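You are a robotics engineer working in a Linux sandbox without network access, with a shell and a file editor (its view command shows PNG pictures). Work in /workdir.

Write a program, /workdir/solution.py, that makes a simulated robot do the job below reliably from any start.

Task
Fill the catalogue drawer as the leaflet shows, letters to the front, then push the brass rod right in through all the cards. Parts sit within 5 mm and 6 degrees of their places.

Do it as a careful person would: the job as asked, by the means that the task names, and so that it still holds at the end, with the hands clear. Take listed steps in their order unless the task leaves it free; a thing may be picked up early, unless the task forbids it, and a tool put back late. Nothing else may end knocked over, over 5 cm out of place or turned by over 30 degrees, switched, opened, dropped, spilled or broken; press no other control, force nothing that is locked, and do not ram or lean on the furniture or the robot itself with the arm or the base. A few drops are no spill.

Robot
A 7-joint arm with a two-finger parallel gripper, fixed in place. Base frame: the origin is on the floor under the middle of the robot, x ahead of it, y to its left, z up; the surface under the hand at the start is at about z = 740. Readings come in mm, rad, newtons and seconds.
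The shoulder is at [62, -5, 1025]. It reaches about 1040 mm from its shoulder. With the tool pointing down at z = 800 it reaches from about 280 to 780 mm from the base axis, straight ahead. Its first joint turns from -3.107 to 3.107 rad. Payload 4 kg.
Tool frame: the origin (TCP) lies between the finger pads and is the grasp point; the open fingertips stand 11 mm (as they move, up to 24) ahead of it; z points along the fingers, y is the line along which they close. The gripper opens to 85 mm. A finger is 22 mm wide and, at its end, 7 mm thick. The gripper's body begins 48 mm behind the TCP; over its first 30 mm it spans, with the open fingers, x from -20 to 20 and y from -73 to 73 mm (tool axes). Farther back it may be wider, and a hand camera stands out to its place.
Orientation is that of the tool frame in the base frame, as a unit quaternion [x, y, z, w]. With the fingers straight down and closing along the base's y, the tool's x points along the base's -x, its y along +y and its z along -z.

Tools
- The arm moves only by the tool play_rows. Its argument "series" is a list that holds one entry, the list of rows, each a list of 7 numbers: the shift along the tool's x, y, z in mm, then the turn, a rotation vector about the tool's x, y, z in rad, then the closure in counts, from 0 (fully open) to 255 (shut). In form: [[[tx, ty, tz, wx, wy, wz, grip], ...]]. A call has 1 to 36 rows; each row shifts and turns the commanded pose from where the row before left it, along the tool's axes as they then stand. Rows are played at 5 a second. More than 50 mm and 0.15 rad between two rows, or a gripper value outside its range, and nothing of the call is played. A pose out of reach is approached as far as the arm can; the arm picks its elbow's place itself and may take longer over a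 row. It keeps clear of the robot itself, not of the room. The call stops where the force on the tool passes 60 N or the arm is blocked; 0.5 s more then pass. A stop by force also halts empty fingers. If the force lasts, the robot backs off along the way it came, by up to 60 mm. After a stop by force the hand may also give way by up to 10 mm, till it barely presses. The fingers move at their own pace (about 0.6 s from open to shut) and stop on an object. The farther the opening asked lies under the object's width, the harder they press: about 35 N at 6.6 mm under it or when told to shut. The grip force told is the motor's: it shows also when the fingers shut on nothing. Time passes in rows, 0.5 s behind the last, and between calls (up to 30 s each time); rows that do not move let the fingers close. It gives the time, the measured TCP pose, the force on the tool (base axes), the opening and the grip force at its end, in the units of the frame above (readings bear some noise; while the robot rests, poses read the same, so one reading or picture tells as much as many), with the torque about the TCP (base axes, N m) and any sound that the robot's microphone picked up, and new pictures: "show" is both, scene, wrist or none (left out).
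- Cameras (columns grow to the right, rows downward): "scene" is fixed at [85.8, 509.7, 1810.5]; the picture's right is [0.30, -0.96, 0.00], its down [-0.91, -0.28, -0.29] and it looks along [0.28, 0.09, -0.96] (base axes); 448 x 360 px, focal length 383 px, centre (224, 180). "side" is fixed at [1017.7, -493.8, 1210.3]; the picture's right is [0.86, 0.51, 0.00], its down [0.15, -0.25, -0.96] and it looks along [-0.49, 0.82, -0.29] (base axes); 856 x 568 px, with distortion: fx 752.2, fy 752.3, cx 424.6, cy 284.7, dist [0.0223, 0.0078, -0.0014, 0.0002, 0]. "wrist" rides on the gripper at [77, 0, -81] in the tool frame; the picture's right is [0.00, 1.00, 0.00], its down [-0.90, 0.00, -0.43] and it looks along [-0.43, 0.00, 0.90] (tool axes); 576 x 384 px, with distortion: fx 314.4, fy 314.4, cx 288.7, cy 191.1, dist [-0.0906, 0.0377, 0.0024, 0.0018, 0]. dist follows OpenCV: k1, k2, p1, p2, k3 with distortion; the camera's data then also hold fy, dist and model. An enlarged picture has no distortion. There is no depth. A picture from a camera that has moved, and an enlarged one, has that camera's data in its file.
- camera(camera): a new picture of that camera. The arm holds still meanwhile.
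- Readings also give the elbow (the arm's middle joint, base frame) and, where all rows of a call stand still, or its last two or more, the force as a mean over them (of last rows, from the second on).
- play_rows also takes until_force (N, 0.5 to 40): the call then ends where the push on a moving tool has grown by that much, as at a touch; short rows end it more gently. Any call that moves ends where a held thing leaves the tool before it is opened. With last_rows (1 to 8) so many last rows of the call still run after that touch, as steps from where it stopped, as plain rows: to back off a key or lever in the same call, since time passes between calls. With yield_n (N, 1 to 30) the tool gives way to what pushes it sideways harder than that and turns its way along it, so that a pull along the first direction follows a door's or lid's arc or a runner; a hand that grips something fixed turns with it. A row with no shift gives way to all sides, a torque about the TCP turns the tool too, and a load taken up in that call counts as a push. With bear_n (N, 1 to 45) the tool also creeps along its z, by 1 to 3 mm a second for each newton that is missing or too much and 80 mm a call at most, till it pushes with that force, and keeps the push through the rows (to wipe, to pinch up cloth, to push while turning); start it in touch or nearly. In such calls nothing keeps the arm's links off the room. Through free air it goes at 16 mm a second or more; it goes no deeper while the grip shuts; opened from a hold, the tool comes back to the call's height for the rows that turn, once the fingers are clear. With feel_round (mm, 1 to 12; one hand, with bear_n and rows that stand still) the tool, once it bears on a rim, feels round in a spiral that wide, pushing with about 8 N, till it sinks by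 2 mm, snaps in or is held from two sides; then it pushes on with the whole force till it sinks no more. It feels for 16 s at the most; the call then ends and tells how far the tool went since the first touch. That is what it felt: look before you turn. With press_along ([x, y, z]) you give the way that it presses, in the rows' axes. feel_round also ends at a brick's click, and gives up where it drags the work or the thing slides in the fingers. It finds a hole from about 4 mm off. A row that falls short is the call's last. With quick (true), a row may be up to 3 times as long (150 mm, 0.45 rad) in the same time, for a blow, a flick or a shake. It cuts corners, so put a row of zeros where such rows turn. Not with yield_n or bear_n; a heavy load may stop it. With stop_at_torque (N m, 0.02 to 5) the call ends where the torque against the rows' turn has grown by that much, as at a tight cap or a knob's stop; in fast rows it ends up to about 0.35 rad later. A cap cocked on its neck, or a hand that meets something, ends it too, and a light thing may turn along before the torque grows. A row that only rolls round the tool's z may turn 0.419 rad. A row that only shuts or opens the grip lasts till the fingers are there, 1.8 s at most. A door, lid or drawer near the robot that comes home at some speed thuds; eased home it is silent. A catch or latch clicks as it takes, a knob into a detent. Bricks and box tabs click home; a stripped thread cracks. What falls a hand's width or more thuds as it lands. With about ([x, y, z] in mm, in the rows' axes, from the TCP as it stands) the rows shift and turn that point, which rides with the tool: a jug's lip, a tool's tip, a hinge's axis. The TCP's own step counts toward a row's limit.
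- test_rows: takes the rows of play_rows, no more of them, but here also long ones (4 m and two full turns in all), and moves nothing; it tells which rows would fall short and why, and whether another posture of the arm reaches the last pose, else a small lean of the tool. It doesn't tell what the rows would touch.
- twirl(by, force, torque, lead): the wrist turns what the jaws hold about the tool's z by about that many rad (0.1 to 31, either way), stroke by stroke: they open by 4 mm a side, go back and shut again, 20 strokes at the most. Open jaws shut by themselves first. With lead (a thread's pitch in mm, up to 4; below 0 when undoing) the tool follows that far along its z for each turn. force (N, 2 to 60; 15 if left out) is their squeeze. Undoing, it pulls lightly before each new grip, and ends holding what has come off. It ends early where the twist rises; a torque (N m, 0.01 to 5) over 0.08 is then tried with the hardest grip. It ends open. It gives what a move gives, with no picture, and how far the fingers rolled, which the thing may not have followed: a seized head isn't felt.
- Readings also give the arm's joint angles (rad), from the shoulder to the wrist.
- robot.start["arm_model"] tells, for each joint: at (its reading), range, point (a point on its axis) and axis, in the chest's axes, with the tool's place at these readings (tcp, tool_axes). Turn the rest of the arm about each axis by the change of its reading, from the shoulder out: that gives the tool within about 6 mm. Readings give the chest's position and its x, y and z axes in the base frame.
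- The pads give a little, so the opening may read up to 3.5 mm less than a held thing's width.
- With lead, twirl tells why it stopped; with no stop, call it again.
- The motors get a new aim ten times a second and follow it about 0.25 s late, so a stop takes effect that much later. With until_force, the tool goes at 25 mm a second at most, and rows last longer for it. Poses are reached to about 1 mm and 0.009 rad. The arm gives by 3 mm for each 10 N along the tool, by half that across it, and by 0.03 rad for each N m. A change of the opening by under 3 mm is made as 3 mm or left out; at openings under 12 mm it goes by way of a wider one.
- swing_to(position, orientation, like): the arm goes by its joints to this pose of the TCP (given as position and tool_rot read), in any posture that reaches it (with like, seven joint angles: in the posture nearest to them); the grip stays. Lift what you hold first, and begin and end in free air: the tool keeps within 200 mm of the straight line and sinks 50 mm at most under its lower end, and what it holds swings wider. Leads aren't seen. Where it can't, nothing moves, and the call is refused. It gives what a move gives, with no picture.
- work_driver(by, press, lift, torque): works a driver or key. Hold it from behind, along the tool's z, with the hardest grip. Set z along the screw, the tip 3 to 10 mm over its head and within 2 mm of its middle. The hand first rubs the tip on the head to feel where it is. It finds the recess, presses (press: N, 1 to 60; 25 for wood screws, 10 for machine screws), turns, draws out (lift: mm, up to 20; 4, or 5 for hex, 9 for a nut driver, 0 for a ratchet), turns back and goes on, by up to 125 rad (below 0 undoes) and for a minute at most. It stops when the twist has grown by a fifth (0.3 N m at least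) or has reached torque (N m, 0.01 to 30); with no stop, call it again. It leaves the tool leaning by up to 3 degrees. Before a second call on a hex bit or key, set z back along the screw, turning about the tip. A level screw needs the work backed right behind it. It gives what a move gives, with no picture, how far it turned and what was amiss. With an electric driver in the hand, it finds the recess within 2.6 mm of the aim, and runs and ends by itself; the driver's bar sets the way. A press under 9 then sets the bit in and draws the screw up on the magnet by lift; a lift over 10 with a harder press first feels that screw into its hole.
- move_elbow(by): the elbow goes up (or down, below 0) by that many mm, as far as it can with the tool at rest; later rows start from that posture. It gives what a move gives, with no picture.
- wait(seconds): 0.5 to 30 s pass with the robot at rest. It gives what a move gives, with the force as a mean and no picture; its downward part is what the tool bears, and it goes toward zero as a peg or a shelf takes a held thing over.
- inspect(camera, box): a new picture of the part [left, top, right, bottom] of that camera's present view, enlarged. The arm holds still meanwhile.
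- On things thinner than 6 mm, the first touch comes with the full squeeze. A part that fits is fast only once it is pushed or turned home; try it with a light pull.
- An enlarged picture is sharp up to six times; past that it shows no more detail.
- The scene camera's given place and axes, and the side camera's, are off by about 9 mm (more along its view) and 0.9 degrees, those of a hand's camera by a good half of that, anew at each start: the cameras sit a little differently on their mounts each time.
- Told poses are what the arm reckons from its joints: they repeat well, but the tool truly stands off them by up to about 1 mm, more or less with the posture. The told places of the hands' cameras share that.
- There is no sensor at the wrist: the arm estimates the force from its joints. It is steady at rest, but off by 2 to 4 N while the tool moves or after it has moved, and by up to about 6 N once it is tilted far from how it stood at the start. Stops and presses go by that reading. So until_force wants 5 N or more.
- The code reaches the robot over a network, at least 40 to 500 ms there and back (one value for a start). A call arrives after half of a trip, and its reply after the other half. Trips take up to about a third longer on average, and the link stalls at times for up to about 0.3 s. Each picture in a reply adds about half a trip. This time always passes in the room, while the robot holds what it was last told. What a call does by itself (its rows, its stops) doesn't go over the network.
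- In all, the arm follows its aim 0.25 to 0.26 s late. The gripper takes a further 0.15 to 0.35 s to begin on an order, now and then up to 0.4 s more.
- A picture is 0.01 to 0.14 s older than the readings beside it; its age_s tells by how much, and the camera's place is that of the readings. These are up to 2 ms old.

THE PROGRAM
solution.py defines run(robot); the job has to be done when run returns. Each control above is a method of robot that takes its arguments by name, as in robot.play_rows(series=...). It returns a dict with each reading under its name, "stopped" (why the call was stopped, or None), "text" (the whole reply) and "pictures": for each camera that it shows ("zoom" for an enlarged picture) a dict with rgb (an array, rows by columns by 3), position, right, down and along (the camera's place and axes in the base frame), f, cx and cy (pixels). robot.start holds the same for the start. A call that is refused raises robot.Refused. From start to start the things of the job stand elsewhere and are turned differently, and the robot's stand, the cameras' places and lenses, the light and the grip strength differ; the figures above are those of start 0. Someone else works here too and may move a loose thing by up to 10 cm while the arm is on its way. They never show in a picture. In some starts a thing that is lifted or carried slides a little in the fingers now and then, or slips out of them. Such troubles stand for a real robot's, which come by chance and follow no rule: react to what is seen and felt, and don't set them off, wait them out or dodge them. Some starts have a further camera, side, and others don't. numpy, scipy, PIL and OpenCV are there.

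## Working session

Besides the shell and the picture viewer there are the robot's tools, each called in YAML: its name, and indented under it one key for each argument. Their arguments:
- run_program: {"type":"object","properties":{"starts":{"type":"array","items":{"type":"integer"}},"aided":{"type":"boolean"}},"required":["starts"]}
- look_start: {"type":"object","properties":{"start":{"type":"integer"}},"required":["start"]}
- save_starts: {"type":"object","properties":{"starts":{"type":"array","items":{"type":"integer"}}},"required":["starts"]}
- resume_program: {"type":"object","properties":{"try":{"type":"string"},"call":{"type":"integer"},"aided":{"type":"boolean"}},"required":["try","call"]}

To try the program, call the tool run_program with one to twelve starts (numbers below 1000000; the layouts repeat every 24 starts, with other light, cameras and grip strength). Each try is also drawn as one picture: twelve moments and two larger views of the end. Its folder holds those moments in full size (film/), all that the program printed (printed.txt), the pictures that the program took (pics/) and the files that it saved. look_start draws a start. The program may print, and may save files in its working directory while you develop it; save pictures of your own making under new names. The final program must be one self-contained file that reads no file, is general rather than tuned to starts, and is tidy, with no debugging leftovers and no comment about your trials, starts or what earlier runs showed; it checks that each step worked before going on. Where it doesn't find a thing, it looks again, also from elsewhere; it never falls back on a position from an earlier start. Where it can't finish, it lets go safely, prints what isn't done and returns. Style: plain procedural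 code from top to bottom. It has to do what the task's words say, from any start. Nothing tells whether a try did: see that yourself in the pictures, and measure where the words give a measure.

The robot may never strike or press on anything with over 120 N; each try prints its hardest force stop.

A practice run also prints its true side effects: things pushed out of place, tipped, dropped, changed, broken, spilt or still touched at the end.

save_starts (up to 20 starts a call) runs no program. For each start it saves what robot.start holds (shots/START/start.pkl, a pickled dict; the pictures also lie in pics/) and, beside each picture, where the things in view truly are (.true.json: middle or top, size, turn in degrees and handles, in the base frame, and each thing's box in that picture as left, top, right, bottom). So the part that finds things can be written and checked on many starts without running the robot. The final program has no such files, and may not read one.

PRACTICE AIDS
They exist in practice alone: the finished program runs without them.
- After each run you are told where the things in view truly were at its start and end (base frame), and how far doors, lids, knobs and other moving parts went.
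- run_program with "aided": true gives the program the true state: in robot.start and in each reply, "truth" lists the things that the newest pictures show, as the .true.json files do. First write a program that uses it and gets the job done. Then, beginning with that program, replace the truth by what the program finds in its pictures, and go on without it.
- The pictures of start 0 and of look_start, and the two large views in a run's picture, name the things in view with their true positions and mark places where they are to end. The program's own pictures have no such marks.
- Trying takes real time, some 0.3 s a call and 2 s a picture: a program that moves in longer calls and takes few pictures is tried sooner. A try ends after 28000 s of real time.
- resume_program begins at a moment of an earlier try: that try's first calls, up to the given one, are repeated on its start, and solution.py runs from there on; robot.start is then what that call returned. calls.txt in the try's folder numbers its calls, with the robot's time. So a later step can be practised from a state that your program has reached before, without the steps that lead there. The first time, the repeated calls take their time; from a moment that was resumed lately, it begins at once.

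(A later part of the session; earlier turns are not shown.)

```bash
cd /workdir; cat src/50_plan.py src/60_look.py
```

```text
# ---------------------------------------------------------------- planning

def grip_pose(R, contact, depth, width):
    """The hand's pose with its fingertips this far past the contact, once it has shut to this width."""
    return R, np.array(contact, float) + (depth - tip_ahead(width)) * R[:, 2]


def push_pose(face, height):
    """In the drawer's frame: the open fingers' edges against a pack's back, this far above the floor."""
    R = hand_axes(-90, 13)
    return R, np.array([0, face, FLOOR + height]) - R @ [-11, 0, tip_ahead(50)]


def rod_grip(lying=False):
    """In the rod's frame: the shaft in the fingertips, and the camera on the side of the rod's tip."""
    pitch, depth = (ROD_SAG, 3.6) if lying else (10, 11)
    return grip_pose(hand_axes(-90, -pitch), (0, ROD_HALF - 91, 0), depth, 5)


def knob_push(depth):
    """In the drawer's frame: the shut fingers' edges against the knob of a rod that is this far in."""
    R = hand_axes(-90, -3)
    return R, np.array([0, FRONT_OUT + depth - 2 * ROD_HALF, 6]) - R @ [11, 0, tip_ahead(0)]


def rod_at(depth):
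    """In the drawer's frame: the rod with its tip this far in."""
    return np.eye(3), np.array([0, FRONT_OUT + depth - ROD_HALF, HOLE_HIGH])


def without(name, scene=things):
    return {other: pose for other, pose in scene.items() if other != name}


def chain_all(poses, pose):
    return poses[0] @ pose[0], poses[0] @ pose[1] + poses[1]


def footprint(margin=0.0):
    """Points that cover the drawer's underside."""
    return lattice(np.linspace(-75.5 - margin, 75.5 + margin, 14), np.linspace(FRONT_OUT - margin, BACK_OUT + margin, 17), [0])


def drawer_margins(poses):
    """For many poses of the drawer: about the least room, in mm, that any later step would have."""
    def least(chart, points):
        return chart[cell_of(points @ np.swapaxes(poses[0], 1, 2) + poses[1][:, None])].min(1)

    lane = lattice([0], np.arange(FRONT_OUT - 250, FRONT_OUT, 10), [0])
    push = chain_all(poses, push_pose(FRONT_IN + 5 * PACK_THICK + 22, 10))
    room, aside = distance_from(~table["free"]) - 3 * distance_from(table["free"]), distance_from(table["clutter"])
    margins = np.array([least(room, footprint()), least(aside, footprint()) - 20, least(aside, lane) - 28,
                        spare_reach(push), spare_reach(chain_all(poses, knob_push(50))) - 15,
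                        spare_height(push, body_points(50), relief_with({})) / 2.5])
    return -4 * np.logaddexp.reduce(-margins / 4)


def drawer_place():
    """A place for the drawer with room and reach for every step, and its margin in mm."""
    middle = azimuth(things["drawer"][1])
    choices = lattice(middle + np.arange(-20, 20.1, 1), np.arange(440, 621, 8), np.arange(-44, 45, 4))
    side, far, skew = choices.T
    places = np.column_stack([SHOULDER[0] + far * np.cos(np.radians(side)), SHOULDER[1] + far * np.sin(np.radians(side)),
                              np.full(len(far), TABLE)])
    axes = Rotation.from_rotvec(np.outer(np.radians(side + skew - 90), UP)).as_matrix()
    margins = drawer_margins((axes, places))
    best = np.argmax(np.minimum(margins, 20) - 0.05 * np.abs(skew) + 0.02 * far)
    return (axes[best], places[best]), margins[best]


def drawer_plans(goal, heading):
    """The ways to carry the drawer to the goal by a side wall, as (cost, grip, route), with the hand at this heading."""
    start, bare = things["drawer"], relief_with(without("drawer"))
    choices = lattice(range(-30, 31, 10), [-67.5, 67.5], [-35, -15, 10, 35])
    poses = [grip_pose(hand_axes(heading, pitch), (x, y, RIM), 30, 8) for pitch, x, y in choices]
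    R, p = (np.array(part) for part in zip(*poses))
    ways = (R, p), np.full(len(p), 35), np.full(len(p), 8), np.abs(choices[:, 2] + 15) / 25
    rolls = [nearest_angle(bearing(pose[0][:, 0]) + heading - azimuth(pose[1]) - 180) for pose in (start, goal)]
    swing = rolls[1] - rolls[0] + azimuth(goal[1]) - azimuth(start[1])
    costs = np.abs(rolls).sum() / 60 + sum(grip_costs(ways, pose, (relief_with({**things, "drawer": pose}), bare))
                                           for pose in (start, goal))
    inward = -turn("z", azimuth(goal[1]))[:, 0]
    for pivot in (point + drawn * inward for point in np.linspace(start[1], goal[1], 7) for drawn in (0, 40, 80)):
        route = ([(start[0], point) for point in np.linspace(start[1], pivot, 6)]
                 + [(turn("z", angle) @ start[0], pivot) for angle in np.linspace(0, swing, 25)]
                 + [(goal[0], point) for point in np.linspace(pivot, goal[1], 6)])
        heights = np.array([bare[cell_of(at(pose, footprint(3)))] for pose in route]) - TABLE
        route = [raised(pose, min(heights.max() + 10, 125)) for pose in route]
        reach = np.min([spare_reach((pose[0] @ R, at(pose, p))) for pose in route], axis=0)
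        total = np.where(reach > 6, costs, np.inf) + (heights.max() + heights.mean()) / 30
        yield total.min() + np.linalg.norm(pivot - goal[1]) / 500, poses[np.argmin(total)], route


def drawer_plan(goal):
    """A grip and a route that bring the drawer to the goal or, failing that, part of the way."""
    R, p = things["drawer"]
    swing = nearest_angle(bearing(goal[0][:, 0]) - bearing(R[:, 0]))
    steps = [(turn("z", turned * swing) @ R, p + gone * (goal[1] - p))
             for gone in (1, 0.7, 0.4) for turned in (1, 0.5, 0)]
    for step in [goal] + [step for step in steps if table["free"][cell_of(at(step, footprint(4)))].all()]:
        cost, grip, route = min((plan for heading in (-90, 90) for plan in drawer_plans(step, heading)),
                                key=lambda plan: plan[0])
        if np.isfinite(cost):
            log('drawer plan', r1(cost), step is goal, r1(grip[1]), r1(grip[0][:, 2]), 'lift', r1(route[0][1][2] - TABLE))  #dbg
            return grip, route
    raise Trouble("the drawer stands where the hand cannot take it")


def place_in_drawer(name):
    """In the drawer's frame: where a pack or the follower belongs."""
    index = list(PACKS).index(name) if name in PACKS else len(PACKS)
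    half = (PACK_THICK if name in PACKS else FOLLOWER_THICK) / 2
    return np.eye(3), np.array([0, FRONT_IN + index * PACK_THICK + half, FLOOR])


def grips(name):
    """The ways to hold a pack or the follower: poses in its frame, openings, held widths and costs."""
    half, high = (PACK_THICK / 2, PACK_HIGH) if name in PACKS else (FOLLOWER_THICK / 2, FOLLOWER_HIGH)
    ways = []
    for pitch in range(-60, 61, 5):
        sine, cosine = abs(np.sin(np.radians(pitch))), np.cos(np.radians(pitch))
        if name == "follower" and abs(pitch) <= 30:
            ways += [(grip_pose(hand_axes(heading, pitch), (0, 0, 93), 12, 22), 45, 22,
                      0.3 * abs(np.sin(np.radians(heading + 90)))) for heading in range(0, 360, 15)]
        for heading, x in ((heading, x) for heading in (0, 180) for x in (-38, 0, 38)):
            R = hand_axes(heading, pitch)
            deep = 29 if name in PACKS and PACKS[name][0] else 25
            ways.append((grip_pose(R, (x, 0, high - deep + 11 * sine + 10 * cosine), 10, 2 * half), 2 * half + 28,
                         2 * half, abs(x) / 15))
            for side, lowest in ((side, lowest) for side in (-90, 90) for lowest in (3, 14.5) if lowest < half):
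                contact = turn("x", side) @ [x, 0, lowest + 11 * sine - half] + [0, 0, high / 2]
                ways.append((grip_pose(turn("x", side) @ R, contact, 0, high), 85, high, 1 + abs(x) / 40 + lowest / 15))
    body, top = np.reshape(SHAPES[name]["boxes"][0], (3, 2)), np.reshape(SHAPES[name]["boxes"][-1], (3, 2))
    top[2, 0] = high

    def touches(box, points, margin):
        return ((points > box[:, 0] - margin) & (points < box[:, 1] + margin)).all(1).any()

    ways = [way for way in ways
            if not any(touches(box, at(way[0], body_points(way[2])[14:]), 6) for box in (body, top))
            and not (way[1] == 85 and touches(top, at(way[0], finger_points(way[2] + 2)), 7))]
    poses, openings, widths, costs = zip(*ways)
    return tuple(np.array(part) for part in zip(*poses)), np.array(openings), np.array(widths), np.array(costs)


def grip_costs(ways, pose, relief, in_drawer=False):
    """What each way to hold a thing costs with the thing in this pose; infinite where it is not possible."""
    R, p = pose[0] @ ways[0][0], at(pose, ways[0][1])
    lean, reach = np.degrees(np.arccos(np.clip(-R[:, 2, 2], -1, 1))), spare_reach((R, p))
    misses = sum((np.linalg.norm(p - place, axis=1) < 25) & (R[:, :, 2] @ axes[:, 2] > 0.95)
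                 for axes, place in table["missed"])
    costs, possible = np.full(len(p), np.inf), (lean < (26 if in_drawer else 61)) & (reach > 6) & (misses < 2)
    for opening in set(ways[1]):
        some = np.flatnonzero(possible & (ways[1] == opening))
        if in_drawer and opening > 50:
            continue
        hands = R[some], p[some]
        fingers = spare_height(hands, finger_points(34 if in_drawer else opening - 1), relief[1])
        body = spare_height(hands, body_points(opening)[14 * in_drawer:], relief[0])
        clear = (body > 3) & ((fingers > 1) | (in_drawer and opening == 50))
        cost = (lean[some] / 30) ** 2 + 1.5 * np.exp(-reach[some] / 12) + 2 * np.exp(-np.maximum(body, 0) / 8)
        wrist = hands[1] - WRIST_BACK * hands[0][:, :, 2] - SHOULDER
        wound = -(wrist[:, :2] * hands[0][:, :2, 0]).sum(1) / np.hypot(wrist[:, 0], wrist[:, 1])
        cost += np.maximum(np.abs(bearing(wrist.T)) - 80, 0) / 6 + 15 * np.maximum(wound - 0.75, 0)
        costs[some[clear]] = (cost + ways[3][some] / 2 + 5 * np.abs(R[some, 2, 1]))[clear]
    return costs


def resting_places(name, relief, near):
    """Poses in which a thing could be set down on the bare table, the nearest first."""
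    room = distance_from(relief > TABLE + 1)
    spots = [SHOULDER * [1, 1, 0] + far * turn("z", side)[:, 0]
             for far in range(440, 800, 30) for side in np.arange(-90, 150, 3.0)]
    spots = [spot for spot in spots if all(np.linalg.norm(spot[:2] - place[:2]) > 70 for place in table["tried"])]
    places = []
    for R, lift in lies(name, True):
        outer = extent(name, (R, np.zeros(3)))
        low, high = outer.min(0), outer.max(0)
        under = lattice(np.linspace(low[0], high[0], 7), np.linspace(low[1], high[1], 7), [0])
        for yaw in range(0, 360, 15):
            places += [(turn("z", yaw) @ R, spot + (TABLE + lift) * UP) for spot in spots if room[cell_of(spot)] > 18
                       and room[cell_of(under @ turn("z", yaw).T + spot)].min() > 18]
    places.sort(key=lambda place: np.linalg.norm(place[1] - near))
    return places[:2500]


def place_aside(name, opening):
    """Where the held thing is best set down, as it is held now."""
    relief, (R, p) = relief_with(things), inverse(held[name])
    way = (R[None], p[None]), np.array([opening]), None, np.zeros(1)
    places = resting_places(name, relief, arm["pose"][1])
    costs = [grip_costs(way, place, (relief, relief))[0] + np.linalg.norm(place[1] - arm["pose"][1]) / 300
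             for place in places]
    if not np.isfinite(costs).any():
        raise Trouble(f"there is no room to set the {name} down")
    return places[np.argmin(costs)]


def choose_grip(name):
    """How to take a thing next, or None if it cannot be taken where it lies.

    Returns the grip, the opening, the width, and a place to set the thing down if it needs a new grip.
    """
    ways, relief = grips(name), reliefs_with(without(name))
    here = grip_costs(ways, things[name], relief)
    direct = to_go = grip_costs(ways, chain(things["drawer"], place_in_drawer(name)), relief, True)
    rest = None
    if (here + direct).min() > 6:
        places = resting_places(name, relief[0], things[name][1])
        costs = np.array([grip_costs(ways, place, relief) + np.linalg.norm(place[1] - things[name][1]) / 300
                          for place in places]).reshape(-1, len(here))
        for _ in range(4 if places else 0):
            via = costs + (costs + to_go).min(1, keepdims=True) + 4
            to_go = np.minimum(direct, via.min(0))
    best = np.argmin(here + to_go)
    if np.isinf(here[best] + to_go[best]):
        return None
    if to_go[best] < direct[best]:
        rest = places[np.argmin(via[:, best])]
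    log('  grip', name, 'cost', r1(here[best]), r1(to_go[best]), r1(direct[best]), 'open', ways[1][best], 'lean', r1(np.degrees(np.arccos(min(1, -(things[name][0] @ ways[0][0][best])[2, 2])))), 'rest', rest and (r1(rest[1], 0), r1(rest[0][:, 2])))  #dbg
    return (ways[0][0][best], ways[0][1][best]), ways[1][best], ways[2][best], rest


def shove_plans(name):
    """The ways to slide a thing into the open with the shut fingers, as (cost, the hand's first pose, its shift)."""
    (R, p), ways, relief = things[name], grips(name), reliefs_with(without(name))
    body = at((R, p), lattice(*(np.linspace(*span, 6) for span in np.reshape(SHAPES[name]["boxes"][0], (3, 2)))))
    middle, outward = body.mean(0), turn("z", azimuth(p))
    ground = np.maximum(body[:, 2], min(relief[0][cell_of(middle)], RAILS)) + 2
    inland, room = distance_from(~table["top"]), distance_from(relief[0] > RAILS)
    choices = lattice(range(0, 46, 15), range(0, 360, 90), [18, 30, 42], [-8, -2, 3])
    for axis, sign, far in lattice(range(3), [-1, 1], [45, 90]).astype(int):
        heading = bearing(sign * R[:, axis])
        way = turn("z", heading)[:, 0]
        rear = middle + ((body - middle) @ way).min() * way
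        tried = any(np.linalg.norm(rear - 18 * way - place) < 25 for place in table["tried"])
        if abs(R[2, axis]) > 0.7 or inland[cell_of(middle + far * way)] < 95 or tried:
            continue
        poses = [grip_pose(outward @ turn("y", -lean) @ outward.T @ hand_axes(heading + roll),
                           rear - gap * way + height * UP, 0, 0) for lean, roll, gap, height in choices]
        hands = tuple(map(np.array, zip(*poses))), np.ones(len(poses)), None, choices[:, 2:].sum(1) / 10
        costs = np.max([grip_costs(hands, (np.eye(3), np.zeros(3)), reliefs_with(things)),
                        *(grip_costs(hands, (np.eye(3), gone * way), relief) for gone in range(20, far + 31, 20))], 0)
        blocked = [np.mean(relief[0][cell_of(body + gone * way)] > ground) for gone in np.linspace(0, far, 7)]
        then = min(grip_costs(ways, (R, p + far * way), relief).min(), 20)
        cost = costs.min() + then + 150 * (max(blocked) - blocked[0]) + 6 * (axis > 0)
        if np.isfinite(cost):
            best = np.argmin(costs)
            yield cost - room[cell_of(middle + far * way)] / 50, poses[best], (far + choices[best, 2] - 11) * way


# ---------------------------------------------------------------- looking

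def look_at(robot, target, views, distance):
    """Pictures of a place; a view is a heading, counted from the way out from the robot, and a slant."""
    pictures = []
    for heading, slant in views:
        pose = overhead(viewpoint(target, azimuth(target) + heading, slant, distance))
        for _ in range(40):
            if "relief" not in table or spare_height(pose, body_points(85), table["relief"]) > 15:
                break
            pose = pose[0], pose[1] + 0.03 * (SHOULDER + 450 * turn("z", table["bearing"])[:, 0] - pose[1])
        travel(robot, pose, width=None if held else 85)
        pictures.append(snap(robot))
    return pictures


def table_spot(side, far):
    """A spot of the table, by its distance from the robot and its bearing from where the fixed camera is aimed."""
    return np.r_[(SHOULDER + far * turn("z", table["bearing"] + side)[:, 0])[:2], TABLE]


def survey(robot, views):
    """Pictures of the whole working area."""
    pictures = []
    for side, far, heading, slant in views:
        pictures += look_at(robot, table_spot(side, far), [(heading, slant)], 495)
    return pictures


def calibrate(robot):
    """Find the drawer, and from several views of it how the hand camera sits on its mount."""
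    pictures = []
    for views in SURVEYS:
        pictures += survey(robot, views)
        found = glimpses(pictures, "drawer", {})
        if found and found[0][0] > 0.5:
            break
    else:
        raise Trouble("the drawer was not found")
    drawer = along_sight(found[0][3], found[0][1], TABLE)
    across = turn("z", azimuth(drawer[1]))
    for side, heading in ((1, 100), (-1, 260)):
        pictures += look_at(robot, drawer[1] + across @ [-70, 110 * side, 0], [(heading, 15)], 400)
    pictures += look_at(robot, drawer[1] + 40 * UP, [(180, 8)], 230)
    rows, places = [np.hstack([np.eye(3) / 8, np.zeros((3, 2))])], [np.zeros(3)]
    for picture in pictures:
        trial = {"drawer": drawer}
        shift_search([picture], "drawer", trial, 30)
        if merit([picture], "drawer", trial, LEVEL, (6, 4, 3, 2, 1.5, 1)) > 0.55:
            rows.append(np.hstack([eye(picture)[0], -np.eye(3)[:, :2]]) / 2)
            places.append((TABLE * UP - trial["drawer"][1]) / 2)
    if len(rows) > 2:
        solved = np.linalg.lstsq(np.vstack(rows), np.concatenate(places), rcond=None)[0]
        mount[:3] += solved[:3]
        drawer = drawer[0], np.r_[solved[3:], TABLE]
    things["drawer"] = drawer
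    if fit(pictures, things, {"drawer": RESTING}, (8, 6, 5, 4, 3, 2, 1.5, 1, 1), True)["drawer"][0] < 0.6:
        raise Trouble("the views of the drawer do not agree")
    log('calibrated', r1(mount[:3]), r1(mount[3:] * 1e3), len(rows))  #dbg
    return [{key: value for key, value in picture.items() if isinstance(key, str)} for picture in pictures]


def best_pose(pictures, name, target):
    """The likeliest pose of a thing near the target, or None if nothing there looks like it."""
    def likeliest(found):
        near = [(worth, pose) for worth, pose in found if np.linalg.norm((pose[1] - target)[:2]) < 200]
        return next(((worth, pose) for worth, pose in sorted(near, key=lambda item: -item[0])
                     if name not in PACKS or pack_like(pictures, pose, things) == name), (0, None))

    worth, pose = likeliest(candidates(pictures, name, things))
    log('  near', name, r1(worth, 2), pose and (r1(pose[1], 0), r1(bearing(pose[0][:, 0]), 0)))  #dbg
    if name != "drawer" and worth < (0.42 if name == "rod" else 0.7):
        tilted = tumbled(pictures, name, things) if "relief" in table else []
        worth, pose = likeliest(candidates(pictures, name, things, True) + [(w - 0.05, p) for w, p in tilted])
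    log('  near best', name, r1(worth, 2), pose and (r1(pose[1], 0), r1(pose[0][2], 2)))  #dbg
    return pose if worth > (0.33 if name in PACKS else 0.5 if name == "drawer" else 0.42) else None


def find_near(robot, name, place, distance):
    """Look for a thing round a place from three sides, and again if it is off to one side. True if it is there."""
    slant = 28 if name == "rod" else 10
    for _ in range(2):
        target = np.r_[place[:2], TABLE + 30]
        pictures = look_at(robot, target, [(250, slant), (110, slant), (20, 30)], distance)
        for other in [other for other, pose in things.items() if np.linalg.norm(pose[1] - target) < 180]:
            still_there(pictures, other, things)
        pose = best_pose(pictures, name, target)
        if pose is None:
            return False
        place, distance = at(pose, [0, 0, 40 * (name != "rod")]), 330
        if np.linalg.norm((place - target)[:2]) < 75:
            break
    things[name] = pose
    return True


def find(robot, name, pictures=()):
    """Look for a thing where it was last seen, then all over the table."""
    if name in things and find_near(robot, name, things.pop(name)[1], 330):
        return
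    for views in SURVEYS:
        pictures, tried = pictures or survey(robot, views), []
        for fallen in (False, True):
            found = candidates(pictures, name, things, fallen)
            log('  wide', name, fallen, [(r1(w, 2), r1(p[1], 0)) for w, p in found[:3]])  #dbg
            for worth, (_, place) in found[:2]:
                likely = worth > (0.05 if name == "rod" else 0.33)
                if likely and all(np.linalg.norm(place - other) > 60 for other in tried):
                    tried.append(place)
                    if find_near(robot, name, place, 290):
                        return
        pictures = ()
    for side, far in lattice([-4, 14, -22, 32, -40], [520, 680]):
        if find_near(robot, name, table_spot(side, far), 380):
            return
    raise Trouble(f"the {name} was not found")


def take_stock(robot):
    """Find the drawer, the packs and, if it shows, the follower, and chart the table."""
    pictures = calibrate(robot)
    for name in [*PACKS, "follower"]:
        found = candidates(pictures, name, things)
        log(' stock', name, [(r1(w, 2), r1(p[1], 0), r1(bearing(p[0][:, 0]), 0)) for w, p in found[:2]])  #dbg
        if found and found[0][0] > 0.58 and all(name == "follower" or worth < found[0][0] - 0.12 or same_place(pose, found[0][1])
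                                                for worth, pose in found):
            things[name] = found[0][1]
    fit(pictures, things, {name: RESTING for name in things}, (2, 1.5, 1, 1), True)
    chart_table(pictures)
    for name in PACKS:
        if name not in things:
            find(robot, name, pictures)
            chart_table(pictures)


def still_there(pictures, name, scene):
    """Place a resting thing anew by its edges. True if it shows about where it was."""
    trials = [dict(scene), dict(scene)]
    shift_search(pictures, name, trials[1])
    worths = [merit(pictures, name, trial, RESTING, (3, 2, 1.5, 1, 1), 0) for trial in trials]
    log('  there', name, r1(worths, 2), arm['dbg'], rel(scene[name], trials[np.argmax(worths)][name]))  #dbg
    if max(worths) > 0.44:
        scene[name] = trials[int(worths[1] > worths[0] + 0.03)][name]
    return max(worths) > 0.44


def view_drawer(robot, hand, width=None):
    """Go to a pose that is given in the drawer's frame, and place the drawer anew from there.

    Returns the picture, or None if the hand did not get there with what it holds.
    """
    for searched in (False, True):
        if not travel(robot, within_reach(chain(things["drawer"], hand)), width=width) and held:
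            return None
        picture = snap(robot)
        if still_there([picture], "drawer", things) or searched:
            return picture
        find(robot, "drawer")


def in_hand(picture, name):
    """Find out how far the held thing has sunk or turned between the pads. True if it shows."""
    pads = shifted(arm["pose"], z=8)
    down = local((pads[0], np.zeros(3)), -UP) * [1, 0, 1]
    down /= np.linalg.norm(down)
    before = chain(inverse(pads), chain(arm["pose"], held[name]))
    slips, loose, rolling = lattice(range(0, 26, 5), [0, -7, 7, -14, 14, -22, 22], [0], [0]), PINCHED, 0.02
    if name == "follower" and arm["width"] < 25:
        slips, loose, rolling = lattice([0, 7], [0, -6, 6, -13, 13], [0, -7, 7, -15, 15], [0, -4, 4]), BY_KNOB, 0.01
    best = -9, None
    for slip, play, bonus in [((0, 0, 0, 0), HELD_FAST, 0.08)] + [(slip, loose, 0) for slip in slips]:
        sunk, turned, twisted, rolled = slip
        slipped = chain((turn("y", turned), sunk * down + rolled * ACROSS), (before[0] @ turn("z", twisted), before[1]))
        trial = {**things, name: chain(pads, slipped)}
        share, count = fit([picture], trial, {name: play}, (4, 3, 2, 1.5, 1, 0.7))[name]
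        R, shift = chain(chain(inverse(pads), trial[name]), inverse(before))
        odd = np.linalg.norm(shift - max(0.0, shift @ down) * down)
        worth = share * count / (count + 12) + bonus - 0.004 * angle_between(np.eye(3), R) - rolling * odd
        if worth > best[0]:
            best = worth, trial[name]
    log('  in hand', name, r1(best[0], 2), rel(held[name], chain(inverse(arm["pose"]), best[1])))  #dbg
    if best[0] > 0.35:
        held[name], picture["carried"][name] = chain(inverse(arm["pose"]), best[1]), best[1]
    return best[0] > 0.35


def shaft_point(picture, pose, along):
    """A point of the rod's axis, from the shaft's place and width in an enlarged picture; None if it is unclear."""
    across = np.arange(-6, 6.01, 0.03)
    strip = lattice(across, along + np.linspace(-1.5, 1.5, 25), [0]).reshape(25, -1, 3)
    pixels = project(picture, at(pose, strip))
    if pixels[..., 1].min() < 2 or pixels[..., 1].max() > len(picture["image"]) - 3:
        return None
    yellow = tints(colours_at(picture, pixels).mean(0)) @ [1, 0, -1]
    slope, across = yellow[4:] - yellow[:-4], across[2:-2]
    edges = []
    for way in (1, -1):
        rise, places = way * slope[::way], across[::way]
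        first = np.argmax(rise > 0.12)
        peak = first + np.argmax(rise[first:first + 12])
        foot = np.flatnonzero(rise[:peak] < rise[peak] / 2)
        if not first or not len(foot):
            return None
        edges.append(np.interp(rise[peak] / 2, rise[foot[-1]:foot[-1] + 2], places[foot[-1]:foot[-1] + 2]))
    if not 3.6 < edges[1] - edges[0] < 7.5:
        return None
    origin = eye(picture)[1]
    sight = at(pose, [np.mean(edges), along, 0]) - origin
    apparent = 5.08 + 0.2 * abs(sight @ pose[0][:, 1]) / np.linalg.norm(sight)
    return origin + sight * apparent / np.ptp(edges)


def rod_in_hand(robot):
    """Find out how the held rod's free end lies, from above. True if it can be led into the hole like that."""
    pose, points = chain(arm["pose"], held["rod"]), []
    for middle in (48, 68, 88):
        picture = snap(robot, 6, at(pose, [0, middle, 0]))
        points += [shaft_point(picture, pose, along) for along in middle + np.arange(-9, 9.1, 3)]
    points = local(pose, np.reshape([point for point in points if point is not None], (-1, 3)))
    log('  shaft', r1(points.T))  #dbg
    if len(points) < 8:
        return False
    rise, height = theilslopes(points[:, 2], points[:, 1] - ROD_HALF, method="joint")[:2]
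    drift, side = theilslopes(points[:, 0], points[:, 1] - ROD_HALF, method="joint")[:2]
    if abs(np.median(points[:, 2])) < 1.5:
        rise = height = 0.0
    R = turn("z", -np.degrees(drift)) @ turn("x", np.degrees(rise))
    log('  rod tip', r1([side, height]), r1(np.degrees([drift, rise])))  #dbg
    held["rod"] = chain(held["rod"], (R, [side, ROD_HALF, height] - ROD_HALF * R[:, 1]))
    return -0.2 < held["rod"][0][2, 1] < 0.35
```

```bash
cd /workdir; cat src/70_job.py
```

```text
# ---------------------------------------------------------------- handling

def pick_up(robot, name, grip, opening, width):
    """Look at a thing on the way down to it, and take it. True if it is between the fingers."""
    def above(height):
        R, p = chain(things[name], grip)
        way = UP - R[2, 1] * R[:, 1]
        return R, p + height * way / np.linalg.norm(way)

    if not travel(robot, overhead(shifted(above(0), z=-80)), width=opening):
        return False
    if not still_there([snap(robot)], name, things):
        return False
    move(robot, above(45))
    if not still_there([snap(robot)], name, things):
        return False
    goal = above(0)
    move(robot, above(42))
    if not move(robot, goal, step=5, touch=12):
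        move(robot, raised(arm["aim"], 1.5))
    if np.linalg.norm(arm["pose"][1] - goal[1]) < 5 and width - 4.5 < jaws(robot, SHUT) < width + 2.5:
        log('  took', name, arm['width'], rel(goal, arm['pose']))  #dbg
        held[name] = inverse(grip)
        del things[name]
        return True
    log('  NOT taken', name, arm['width'])  #dbg
    table["missed"].append(goal)
    jaws(robot, opening)
    move(robot, above(50), step=15)
    return False


def let_go(robot, opening):
    """Open the fingers, note where that leaves the held thing, and rise clear of it."""
    for name in list(held):
        things[name] = chain(arm["pose"], held.pop(name))
    jaws(robot, opening)
    move(robot, raised(arm["aim"], 45), step=15)


def lay_down(robot, opening):
    """Lower what the hand holds, just where it is, until it rests on something, and let go."""
    if holding():
        points = np.vstack([finger_points(opening), *(extent(name, held[name]) for name in held)])
        move(robot, raised(arm["aim"], TABLE - at(arm["aim"], points)[:, 2].min()), step=5, touch=8)
    let_go(robot, opening)


def carrying(name, pose):
    """The hand's pose that puts the held thing at this pose."""
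    return chain(pose, inverse(held[name]))


def in_drawer(x, y, z, tilt=0.0):
    return chain(things["drawer"], (turn("y", tilt), np.array([x, y, z], float)))


def place_drawer(robot):
    """Turn and shift the empty drawer so that every later step has room and is within reach."""
    for _ in range(4):
        goal, margin = drawer_place()
        present = drawer_margins((things["drawer"][0][None], things["drawer"][1][None]))[0]
        log('drawer margins', r1(present), r1(margin), r1(radius(goal[1])))  #dbg
        if present > min(margin, 16) - 7:
            return
        grip, route = drawer_plan(goal)
        if pick_up(robot, "drawer", grip, 35, 8):
            lift = route[0][1][2] - TABLE
            if move(robot, raised(arm["aim"], lift), *(carrying("drawer", pose) for pose in route),
                    step=15, swing=5, about=held["drawer"][1]):
                move(robot, raised(arm["aim"], min(0, 25 - lift)), step=15, touch=12)
            lay_down(robot, 35)
        locate_drawer(robot)
    raise Trouble("the drawer could not be brought within reach")


def locate_drawer(robot):
    things["drawer"] = turn("z", bearing(things["drawer"][0][:, 0])), np.r_[things["drawer"][1][:2], TABLE]
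    picture = look_at(robot, things["drawer"][1] + 40 * UP, [(180, -5)], 260)[0]
    if not still_there([picture], "drawer", things):
        find(robot, "drawer")


def set_down(robot, name, place, opening):
    """Put the held thing down on the table, to take it in another way. False if it has been dropped."""
    for _ in range(3):
        if not holding():
            break
        place = place or place_aside(name, opening)
        if travel(robot, carrying(name, raised(place, 45))):
            in_hand(snap(robot), name)
            move(robot, carrying(name, raised(place, 25)), step=10, touch=10)
            move(robot, carrying(name, raised(place, -1)), step=4, touch=8)
            break
        table["tried"].append(place[1])
        place = None
    kept = holding() and same_place(place or things["drawer"], chain(arm["pose"], held[name]))
    log('  set down' if kept else 'ODD dropped', name, r1(arm['pose'][1]), arm['reply']['time'])  #dbg
    if kept:
        let_go(robot, opening)
        things[name] = place
    else:
        lay_down(robot, opening)
    return kept


def aim_over_drawer(robot, name, y):
    """Hold the thing over its place, and find out how it and the drawer lie. False if it cannot go in like that."""
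    picture = view_drawer(robot, carrying(name, (np.eye(3), np.array([0, y, PACK_HIGH + 45]))))
    if not picture or not holding() or not in_hand(picture, name):
        return False
    overlay(picture, {**things, **picture['carried']}, name + '_hover', 1)  #dbg
    return carrying(name, things["drawer"])[0][2, 2] < -0.85


def lower_in(robot, name):
    """Lower the held thing into the drawer, one corner first, and let go. True if it went in."""
    place = place_in_drawer(name)[1][1]
    high, low = (place + 8, place + 0.3) if name == "follower" else (place + (18 if stowed else 36),) * 2
    tilt = 5.0
    dip = HALF_WIDE * np.sin(np.radians(tilt))
    for _ in range(3):
        if not aim_over_drawer(robot, name, high):
            break
        way = [in_drawer(-1.5, high, FLOOR + PACK_HIGH + 14, tilt), in_drawer(-1.5, high, RIM + dip + 14, tilt),
               in_drawer(-1.5, low, RIM + dip + 4, tilt), in_drawer(-1.5, low, RIM + dip - 4, tilt),
               in_drawer(1.2, low, RIM - dip + 3, tilt), in_drawer(1.0, low, RIM - dip - 3, tilt),
               in_drawer(0, low + 0.5, RIM - 20)]
        way = [carrying(name, pose) for pose in way]
        move(robot, way[0], step=15)
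        move(robot, *way[1:], step=4, touch=10)
        for _ in range(3):
            if not holding() or not in_hand(snap(robot), name):
                break
            R, (_, _, height) = chain(inverse(things["drawer"]), chain(arm["pose"], held[name]))
            log('  lowered', name, height < RIM - 12, rel(things['drawer'], chain(arm['pose'], held[name])), r1(arm['force']))  #dbg
            if height + HALF_WIDE * abs(R[2, 0]) > RIM - 10:
                break
            if move(robot, carrying(name, in_drawer(0, low + 0.5, FLOOR - 0.5)), step=4, touch=10) or height < FLOOR + 4:
                let_go(robot, 29 if name in PACKS else 32)
                things[name] = in_drawer(0, low, FLOOR)
                return True
        move(robot, raised(arm["aim"], 50), step=10)
    return False


def gap_before(robot, name):
    """Look into the drawer: how far the thing stands behind its place, or None if it does not stand there."""
    relative = chain(inverse(things["drawer"]), things[name])
    picture = view_drawer(robot, viewpoint(relative[1] + 60 * UP, -90, 22, 215), 50)
    things[name] = chain(things["drawer"], relative)
    there = still_there([picture], name, things)
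    overlay(picture, things, name + '_in', 1)  #dbg
    log('  stands', name, there, rel(chain(things['drawer'], place_in_drawer(name)), things[name]))  #dbg
    side, gap, _ = local(things["drawer"], things[name][1]) - place_in_drawer(name)[1]
    return gap if there and gap > -4 and abs(side) < 4 else None


def push_forward(robot, name, gap):
    """Slide a pack up to the one before it: low down, where there is room for that, so that it does not tip."""
    back = place_in_drawer(name)[1][1] + PACK_THICK / 2
    last = name == list(PACKS)[-1]

    def hand(face, lift=0.0):
        pose = grip_pose(hand_axes(0), (0, face + 12.5, FLOOR + 44), 0, 0) if last else push_pose(face, 10)
        return chain(things["drawer"], raised(pose, lift))

    if not travel(robot, hand(back + gap + 4, 90 - 40 * last), width=0 if last else 50):
        return
    if move(robot, hand(back + gap + 4), step=5, touch=12):
        move(robot, hand(back - 1.5), step=3)
        move(robot, hand(back + 5), step=10)
    move(robot, raised(arm["aim"], 100), step=25)


def join_drawer(name, gap):
    """Count a stowed thing as part of the drawer's shape from now on."""
    origin, boxes = place_in_drawer(name)[1], SHAPES[name]["boxes"]
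    _, _, _, back, _, top = boxes[0]
    SHAPES["drawer"]["boxes"] += [tuple(box + origin.repeat(2)) for box in boxes]
    SHAPES["drawer"]["edges"].append([origin + [x, back + gap, top] for x in (-HALF_WIDE, HALF_WIDE)])
    stowed.append(name)


def seat(robot, name):
    """Close the gap before a thing in the drawer. True if it stands in its place."""
    for _ in range(4):
        gap = gap_before(robot, name)
        if gap is None:
            return False
        if gap < 1.8 or name == "follower":
            join_drawer(name, gap)
            del things[name]
            return True
        push_forward(robot, name, gap)
        things[name] = chain(things["drawer"], place_in_drawer(name))
    raise Trouble(f"the {name} does not slide into its place")


def fell_into_place(name):
    """True if the thing stands or leans forward in the drawer, the right way round, so that it can be slid home."""
    R, (side, gap, height) = chain(inverse(chain(things["drawer"], place_in_drawer(name))), things[name])
    square = R[0, 0] if name in PACKS else abs(R[0, 0])
    leans = name in list(PACKS)[:-1] and 0.1 < -R[1, 2] < 0.7
    if square < 0.99 or abs(side) > 4 or not -4 < height < 4 + 8 * leans:
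        return False
    if not leans:
        things[name] = shifted(chain(things["drawer"], place_in_drawer(name)), y=gap)
    return leans and gap < 70 or R[2, 2] > 0.99 and -4 < gap < 34


def shove(robot, name):
    """Slide a thing that the fingers cannot get round to a more open place, if there is a way."""
    _, start, shift = min(shove_plans(name), key=lambda plan: plan[0], default=(None,) * 3)
    log('ODD shove', name, _, start and (r1(start[1], 0), r1(start[0][:, 2]), r1(shift, 0)))  #dbg
    if not start:
        return
    table["tried"].append(at(start, [0, 0, tip_ahead(0)]))
    if travel(robot, raised(start, 45), width=0) and move(robot, start, step=5, touch=10):
        move(robot, (start[0], start[1] + shift), step=4, touch=10)
        things[name] = things[name][0], things[name][1] + arm["pose"][1] - start[1]
        move(robot, (start[0], arm["aim"][1] - 0.12 * shift), step=6)
    move(robot, raised(arm["aim"], 60), step=15)


def carry_in(robot, name):
    """Take a thing and lower it into the drawer, with new grips on the way if need be. True if it went in."""
    for _ in range(5):
        plan = choose_grip(name)
        if not plan:
            shove(robot, name)
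            break
        grip, opening, width, rest = plan
        if not pick_up(robot, name, grip, opening, width):
            break
        move(robot, raised(arm["aim"], 25), step=10)
        if not rest and lower_in(robot, name):
            return True
        if not set_down(robot, name, rest, opening):
            break
    return False


def stow(robot, name):
    """Bring a pack or the follower to its place in the drawer."""
    table.update(tried=[], missed=[])
    for attempt in range(12):
        if attempt or name not in things:
            find(robot, name)
        if (fell_into_place(name) or carry_in(robot, name)) and seat(robot, name):
            return
    raise Trouble(f"the {name} could not be put in its place")


def resistance(before):
    """By how much the push back from the drawer has grown since the earlier reading."""
    return (before - arm["force"]) @ things["drawer"][0][:, 1]


def slide_back(robot):
    """Push the filled drawer away from the table's edge, so that the rod is handled over the table."""
    room = distance_from(relief_with(without("drawer")) > TABLE + 1)
    body = lattice(np.linspace(-75.5, 75.5, 9), [-40, 0, 50, BACK_OUT], [0])
    R = hand_axes(-90, -10)

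    def hand(far, lift=0.0):
        return chain(things["drawer"], (R, np.array([0, FRONT_OUT + far, 12 + lift]) - R @ [11, 0, tip_ahead(85)]))

    far = 0
    while (far < 200 and not table["free"][cell_of(at(things["drawer"], [0, far - 330, 0]))]
           and room[cell_of(at(things["drawer"], body + (far + 5) * BACK))].min() > 8
           and room[cell_of(at(things["drawer"], [[x, far + 130, 0] for x in (-70, 0, 70)]))].min() > 4):
        far += 5
    log('slide back', far)  #dbg
    if far > 15 and travel(robot, hand(-12, 110), width=85):
        if move(robot, hand(-12, 30), step=20) and move(robot, hand(-12), step=5, touch=12):
            move(robot, hand(far), step=5, touch=15)
            move(robot, shifted(arm["aim"], x=-12), step=6)
        move(robot, raised(arm["aim"], 110), step=25)
        things["drawer"] = shifted(things["drawer"], y=far)
    locate_drawer(robot)


def start_rod(robot):
    """Lead the held rod's tip through the drawer's front and the first packs, and let go. True if it went in."""
    def hand(depth, lift=0.0):
        return carrying("rod", chain(things["drawer"], raised(rod_at(depth), lift)))

    for offset in (0, -2.5, 2.5, 0, -5, 5):
        picture = view_drawer(robot, carrying("rod", raised(rod_at(25), 150)))
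        if not picture or not holding():
            break
        overlay(picture, {**things, **picture['carried']}, 'rod_high', 1)  #dbg
        if not move(robot, hand(-14, 125), hand(-14, 40), step=20) or not move(robot, hand(-14, 12), step=5, touch=12):
            break
        if not rod_in_hand(robot) or at(hand(0), CAMERA_FOOT)[2] < TABLE + FRONT_HIGH + 2:
            break
        move(robot, hand(-14, offset), hand(-5, offset), step=5, touch=12)
        free = arm["force"]
        move(robot, hand(11, offset), step=4, touch=12)
        log('  rod entry', offset, r1(resistance(free)))  #dbg
        if not holding():
            break
        if resistance(free) < 3:
            for depth in (30, 48, 66):
                move(robot, hand(depth, offset / 2), step=4, touch=12)
                log('  rod at', depth, r1(resistance(free)))  #dbg
            let_go(robot, 28)
            return True
        move(robot, hand(-14, offset), step=8)
    return False


def carry_rod(robot):
    """Take the rod and start it in its hole, or else lay it back where it was. True if it went in."""
    if not pick_up(robot, "rod", rod_grip(things["rod"][1][2] < BOARD + 11), 26, 5):
        return False
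    taken = arm["aim"]
    move(robot, raised(taken, 25), step=8)
    if start_rod(robot):
        return True
    log('ODD rod laid down', holding())  #dbg
    travel(robot, raised(taken, 70))
    lay_down(robot, 28)
    return False


def rod_depth(robot, expected):
    """Look at the drawer's front: how far the rod is in, or None if it does not stick in the hole."""
    target = np.array([0, FRONT_OUT - min(60, ROD_HOME - expected), 30])
    hand = viewpoint(target, -90, -12, 290)
    if abs(posture(chain(things["drawer"], hand))[0]) > 95:
        hand = viewpoint(target, 90, 12, 290)
    picture = view_drawer(robot, hand, 85)
    scene = {**things, "rod": chain(things["drawer"], rod_at(expected))}
    slide_to_knob([picture], scene, np.arange(10, ROD_HOME + 3, 0.5) - expected)
    overlay(picture, scene, 'rod_in', 1)  #dbg
    depth = local(things["drawer"], scene["rod"][1])[1] + ROD_HALF - FRONT_OUT
    log('  rod depth', r1(depth), knob_contrast(picture, scene, [0]))  #dbg
    return depth if colour_error([picture], "rod", scene) < 4 else None


def push_rod(robot, depth):
    """Push the rod on by its knob until the drawer begins to slide along."""
    def hand(depth, lift=0.0):
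        return chain(things["drawer"], raised(knob_push(depth), lift))

    if not travel(robot, hand(depth - 8, 110), width=0) or not move(robot, hand(depth - 8, 35), step=20):
        return
    if move(robot, hand(depth - 8), step=5, touch=12):
        free = arm["force"]
        for depth in np.linspace(depth, ROD_HOME + 5, 2 + int((ROD_HOME - depth) / 25))[1:]:
            move(robot, hand(depth), step=4, touch=15)
            log('  rod pushed', r1(depth), r1(resistance(free)))  #dbg
            if resistance(free) > 3.5:
                break
        move(robot, hand(depth - 15), step=10)
    move(robot, raised(arm["aim"], 110), step=25)


def thread_rod(robot):
    """Push the rod right in, through all the cards."""
    slide_back(robot)
    for _ in range(6):
        find(robot, "rod")
        side, along, height = local(things["rod"], at(things["drawer"], [0, FRONT_OUT, HOLE_HIGH]))
        if np.hypot(side, height) < 14 and abs(along) < ROD_HALF - 10:
            depth = ROD_HALF - along
        else:
            depth = rod_depth(robot, 66) if carry_rod(robot) else None
        for _ in range(4):
            if depth is None:
                break
            push_rod(robot, depth)
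            depth = rod_depth(robot, ROD_HOME)
            if depth is not None and depth > ROD_HOME - 3.5:
                stowed.append("rod")
                return
    raise Trouble("the rod could not be pushed home")


def give_up(robot):
    """Lower what the hand holds until it rests, let go and rise."""
    try:
        lay_down(robot, arm["width"] + 12)
        move(robot, overhead(raised(arm["aim"], 40)))
    except robot.Refused as refusal:
        print("The hand could not be withdrawn:", refusal)


def run(robot):
    note(robot.start)
    wrist, fixed = robot.start["pictures"]["wrist"], robot.start["pictures"]["scene"]
    arm.update(grip=0.0, frame=wrist["rgb"].shape[1::-1], focal=wrist["f"])
    along = np.array(fixed["along"])
    table["bearing"] = azimuth(fixed["position"] + along * (TABLE - fixed["position"][2]) / along[2])
    try:
        take_stock(robot)
        place_drawer(robot)
        for name in [*PACKS, "follower"]:
            save_state(name)  #dbg
            stow(robot, name)
        save_state('rod')  #dbg
        thread_rod(robot)
        print("The drawer is filled and the rod is home.")
    except (Trouble, robot.Refused) as trouble:
        give_up(robot)
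        print(f"Stopped: {trouble}. Not in place:", ", ".join(name for name in [*PACKS, "follower", "rod"]
                                                              if name not in stowed))
```

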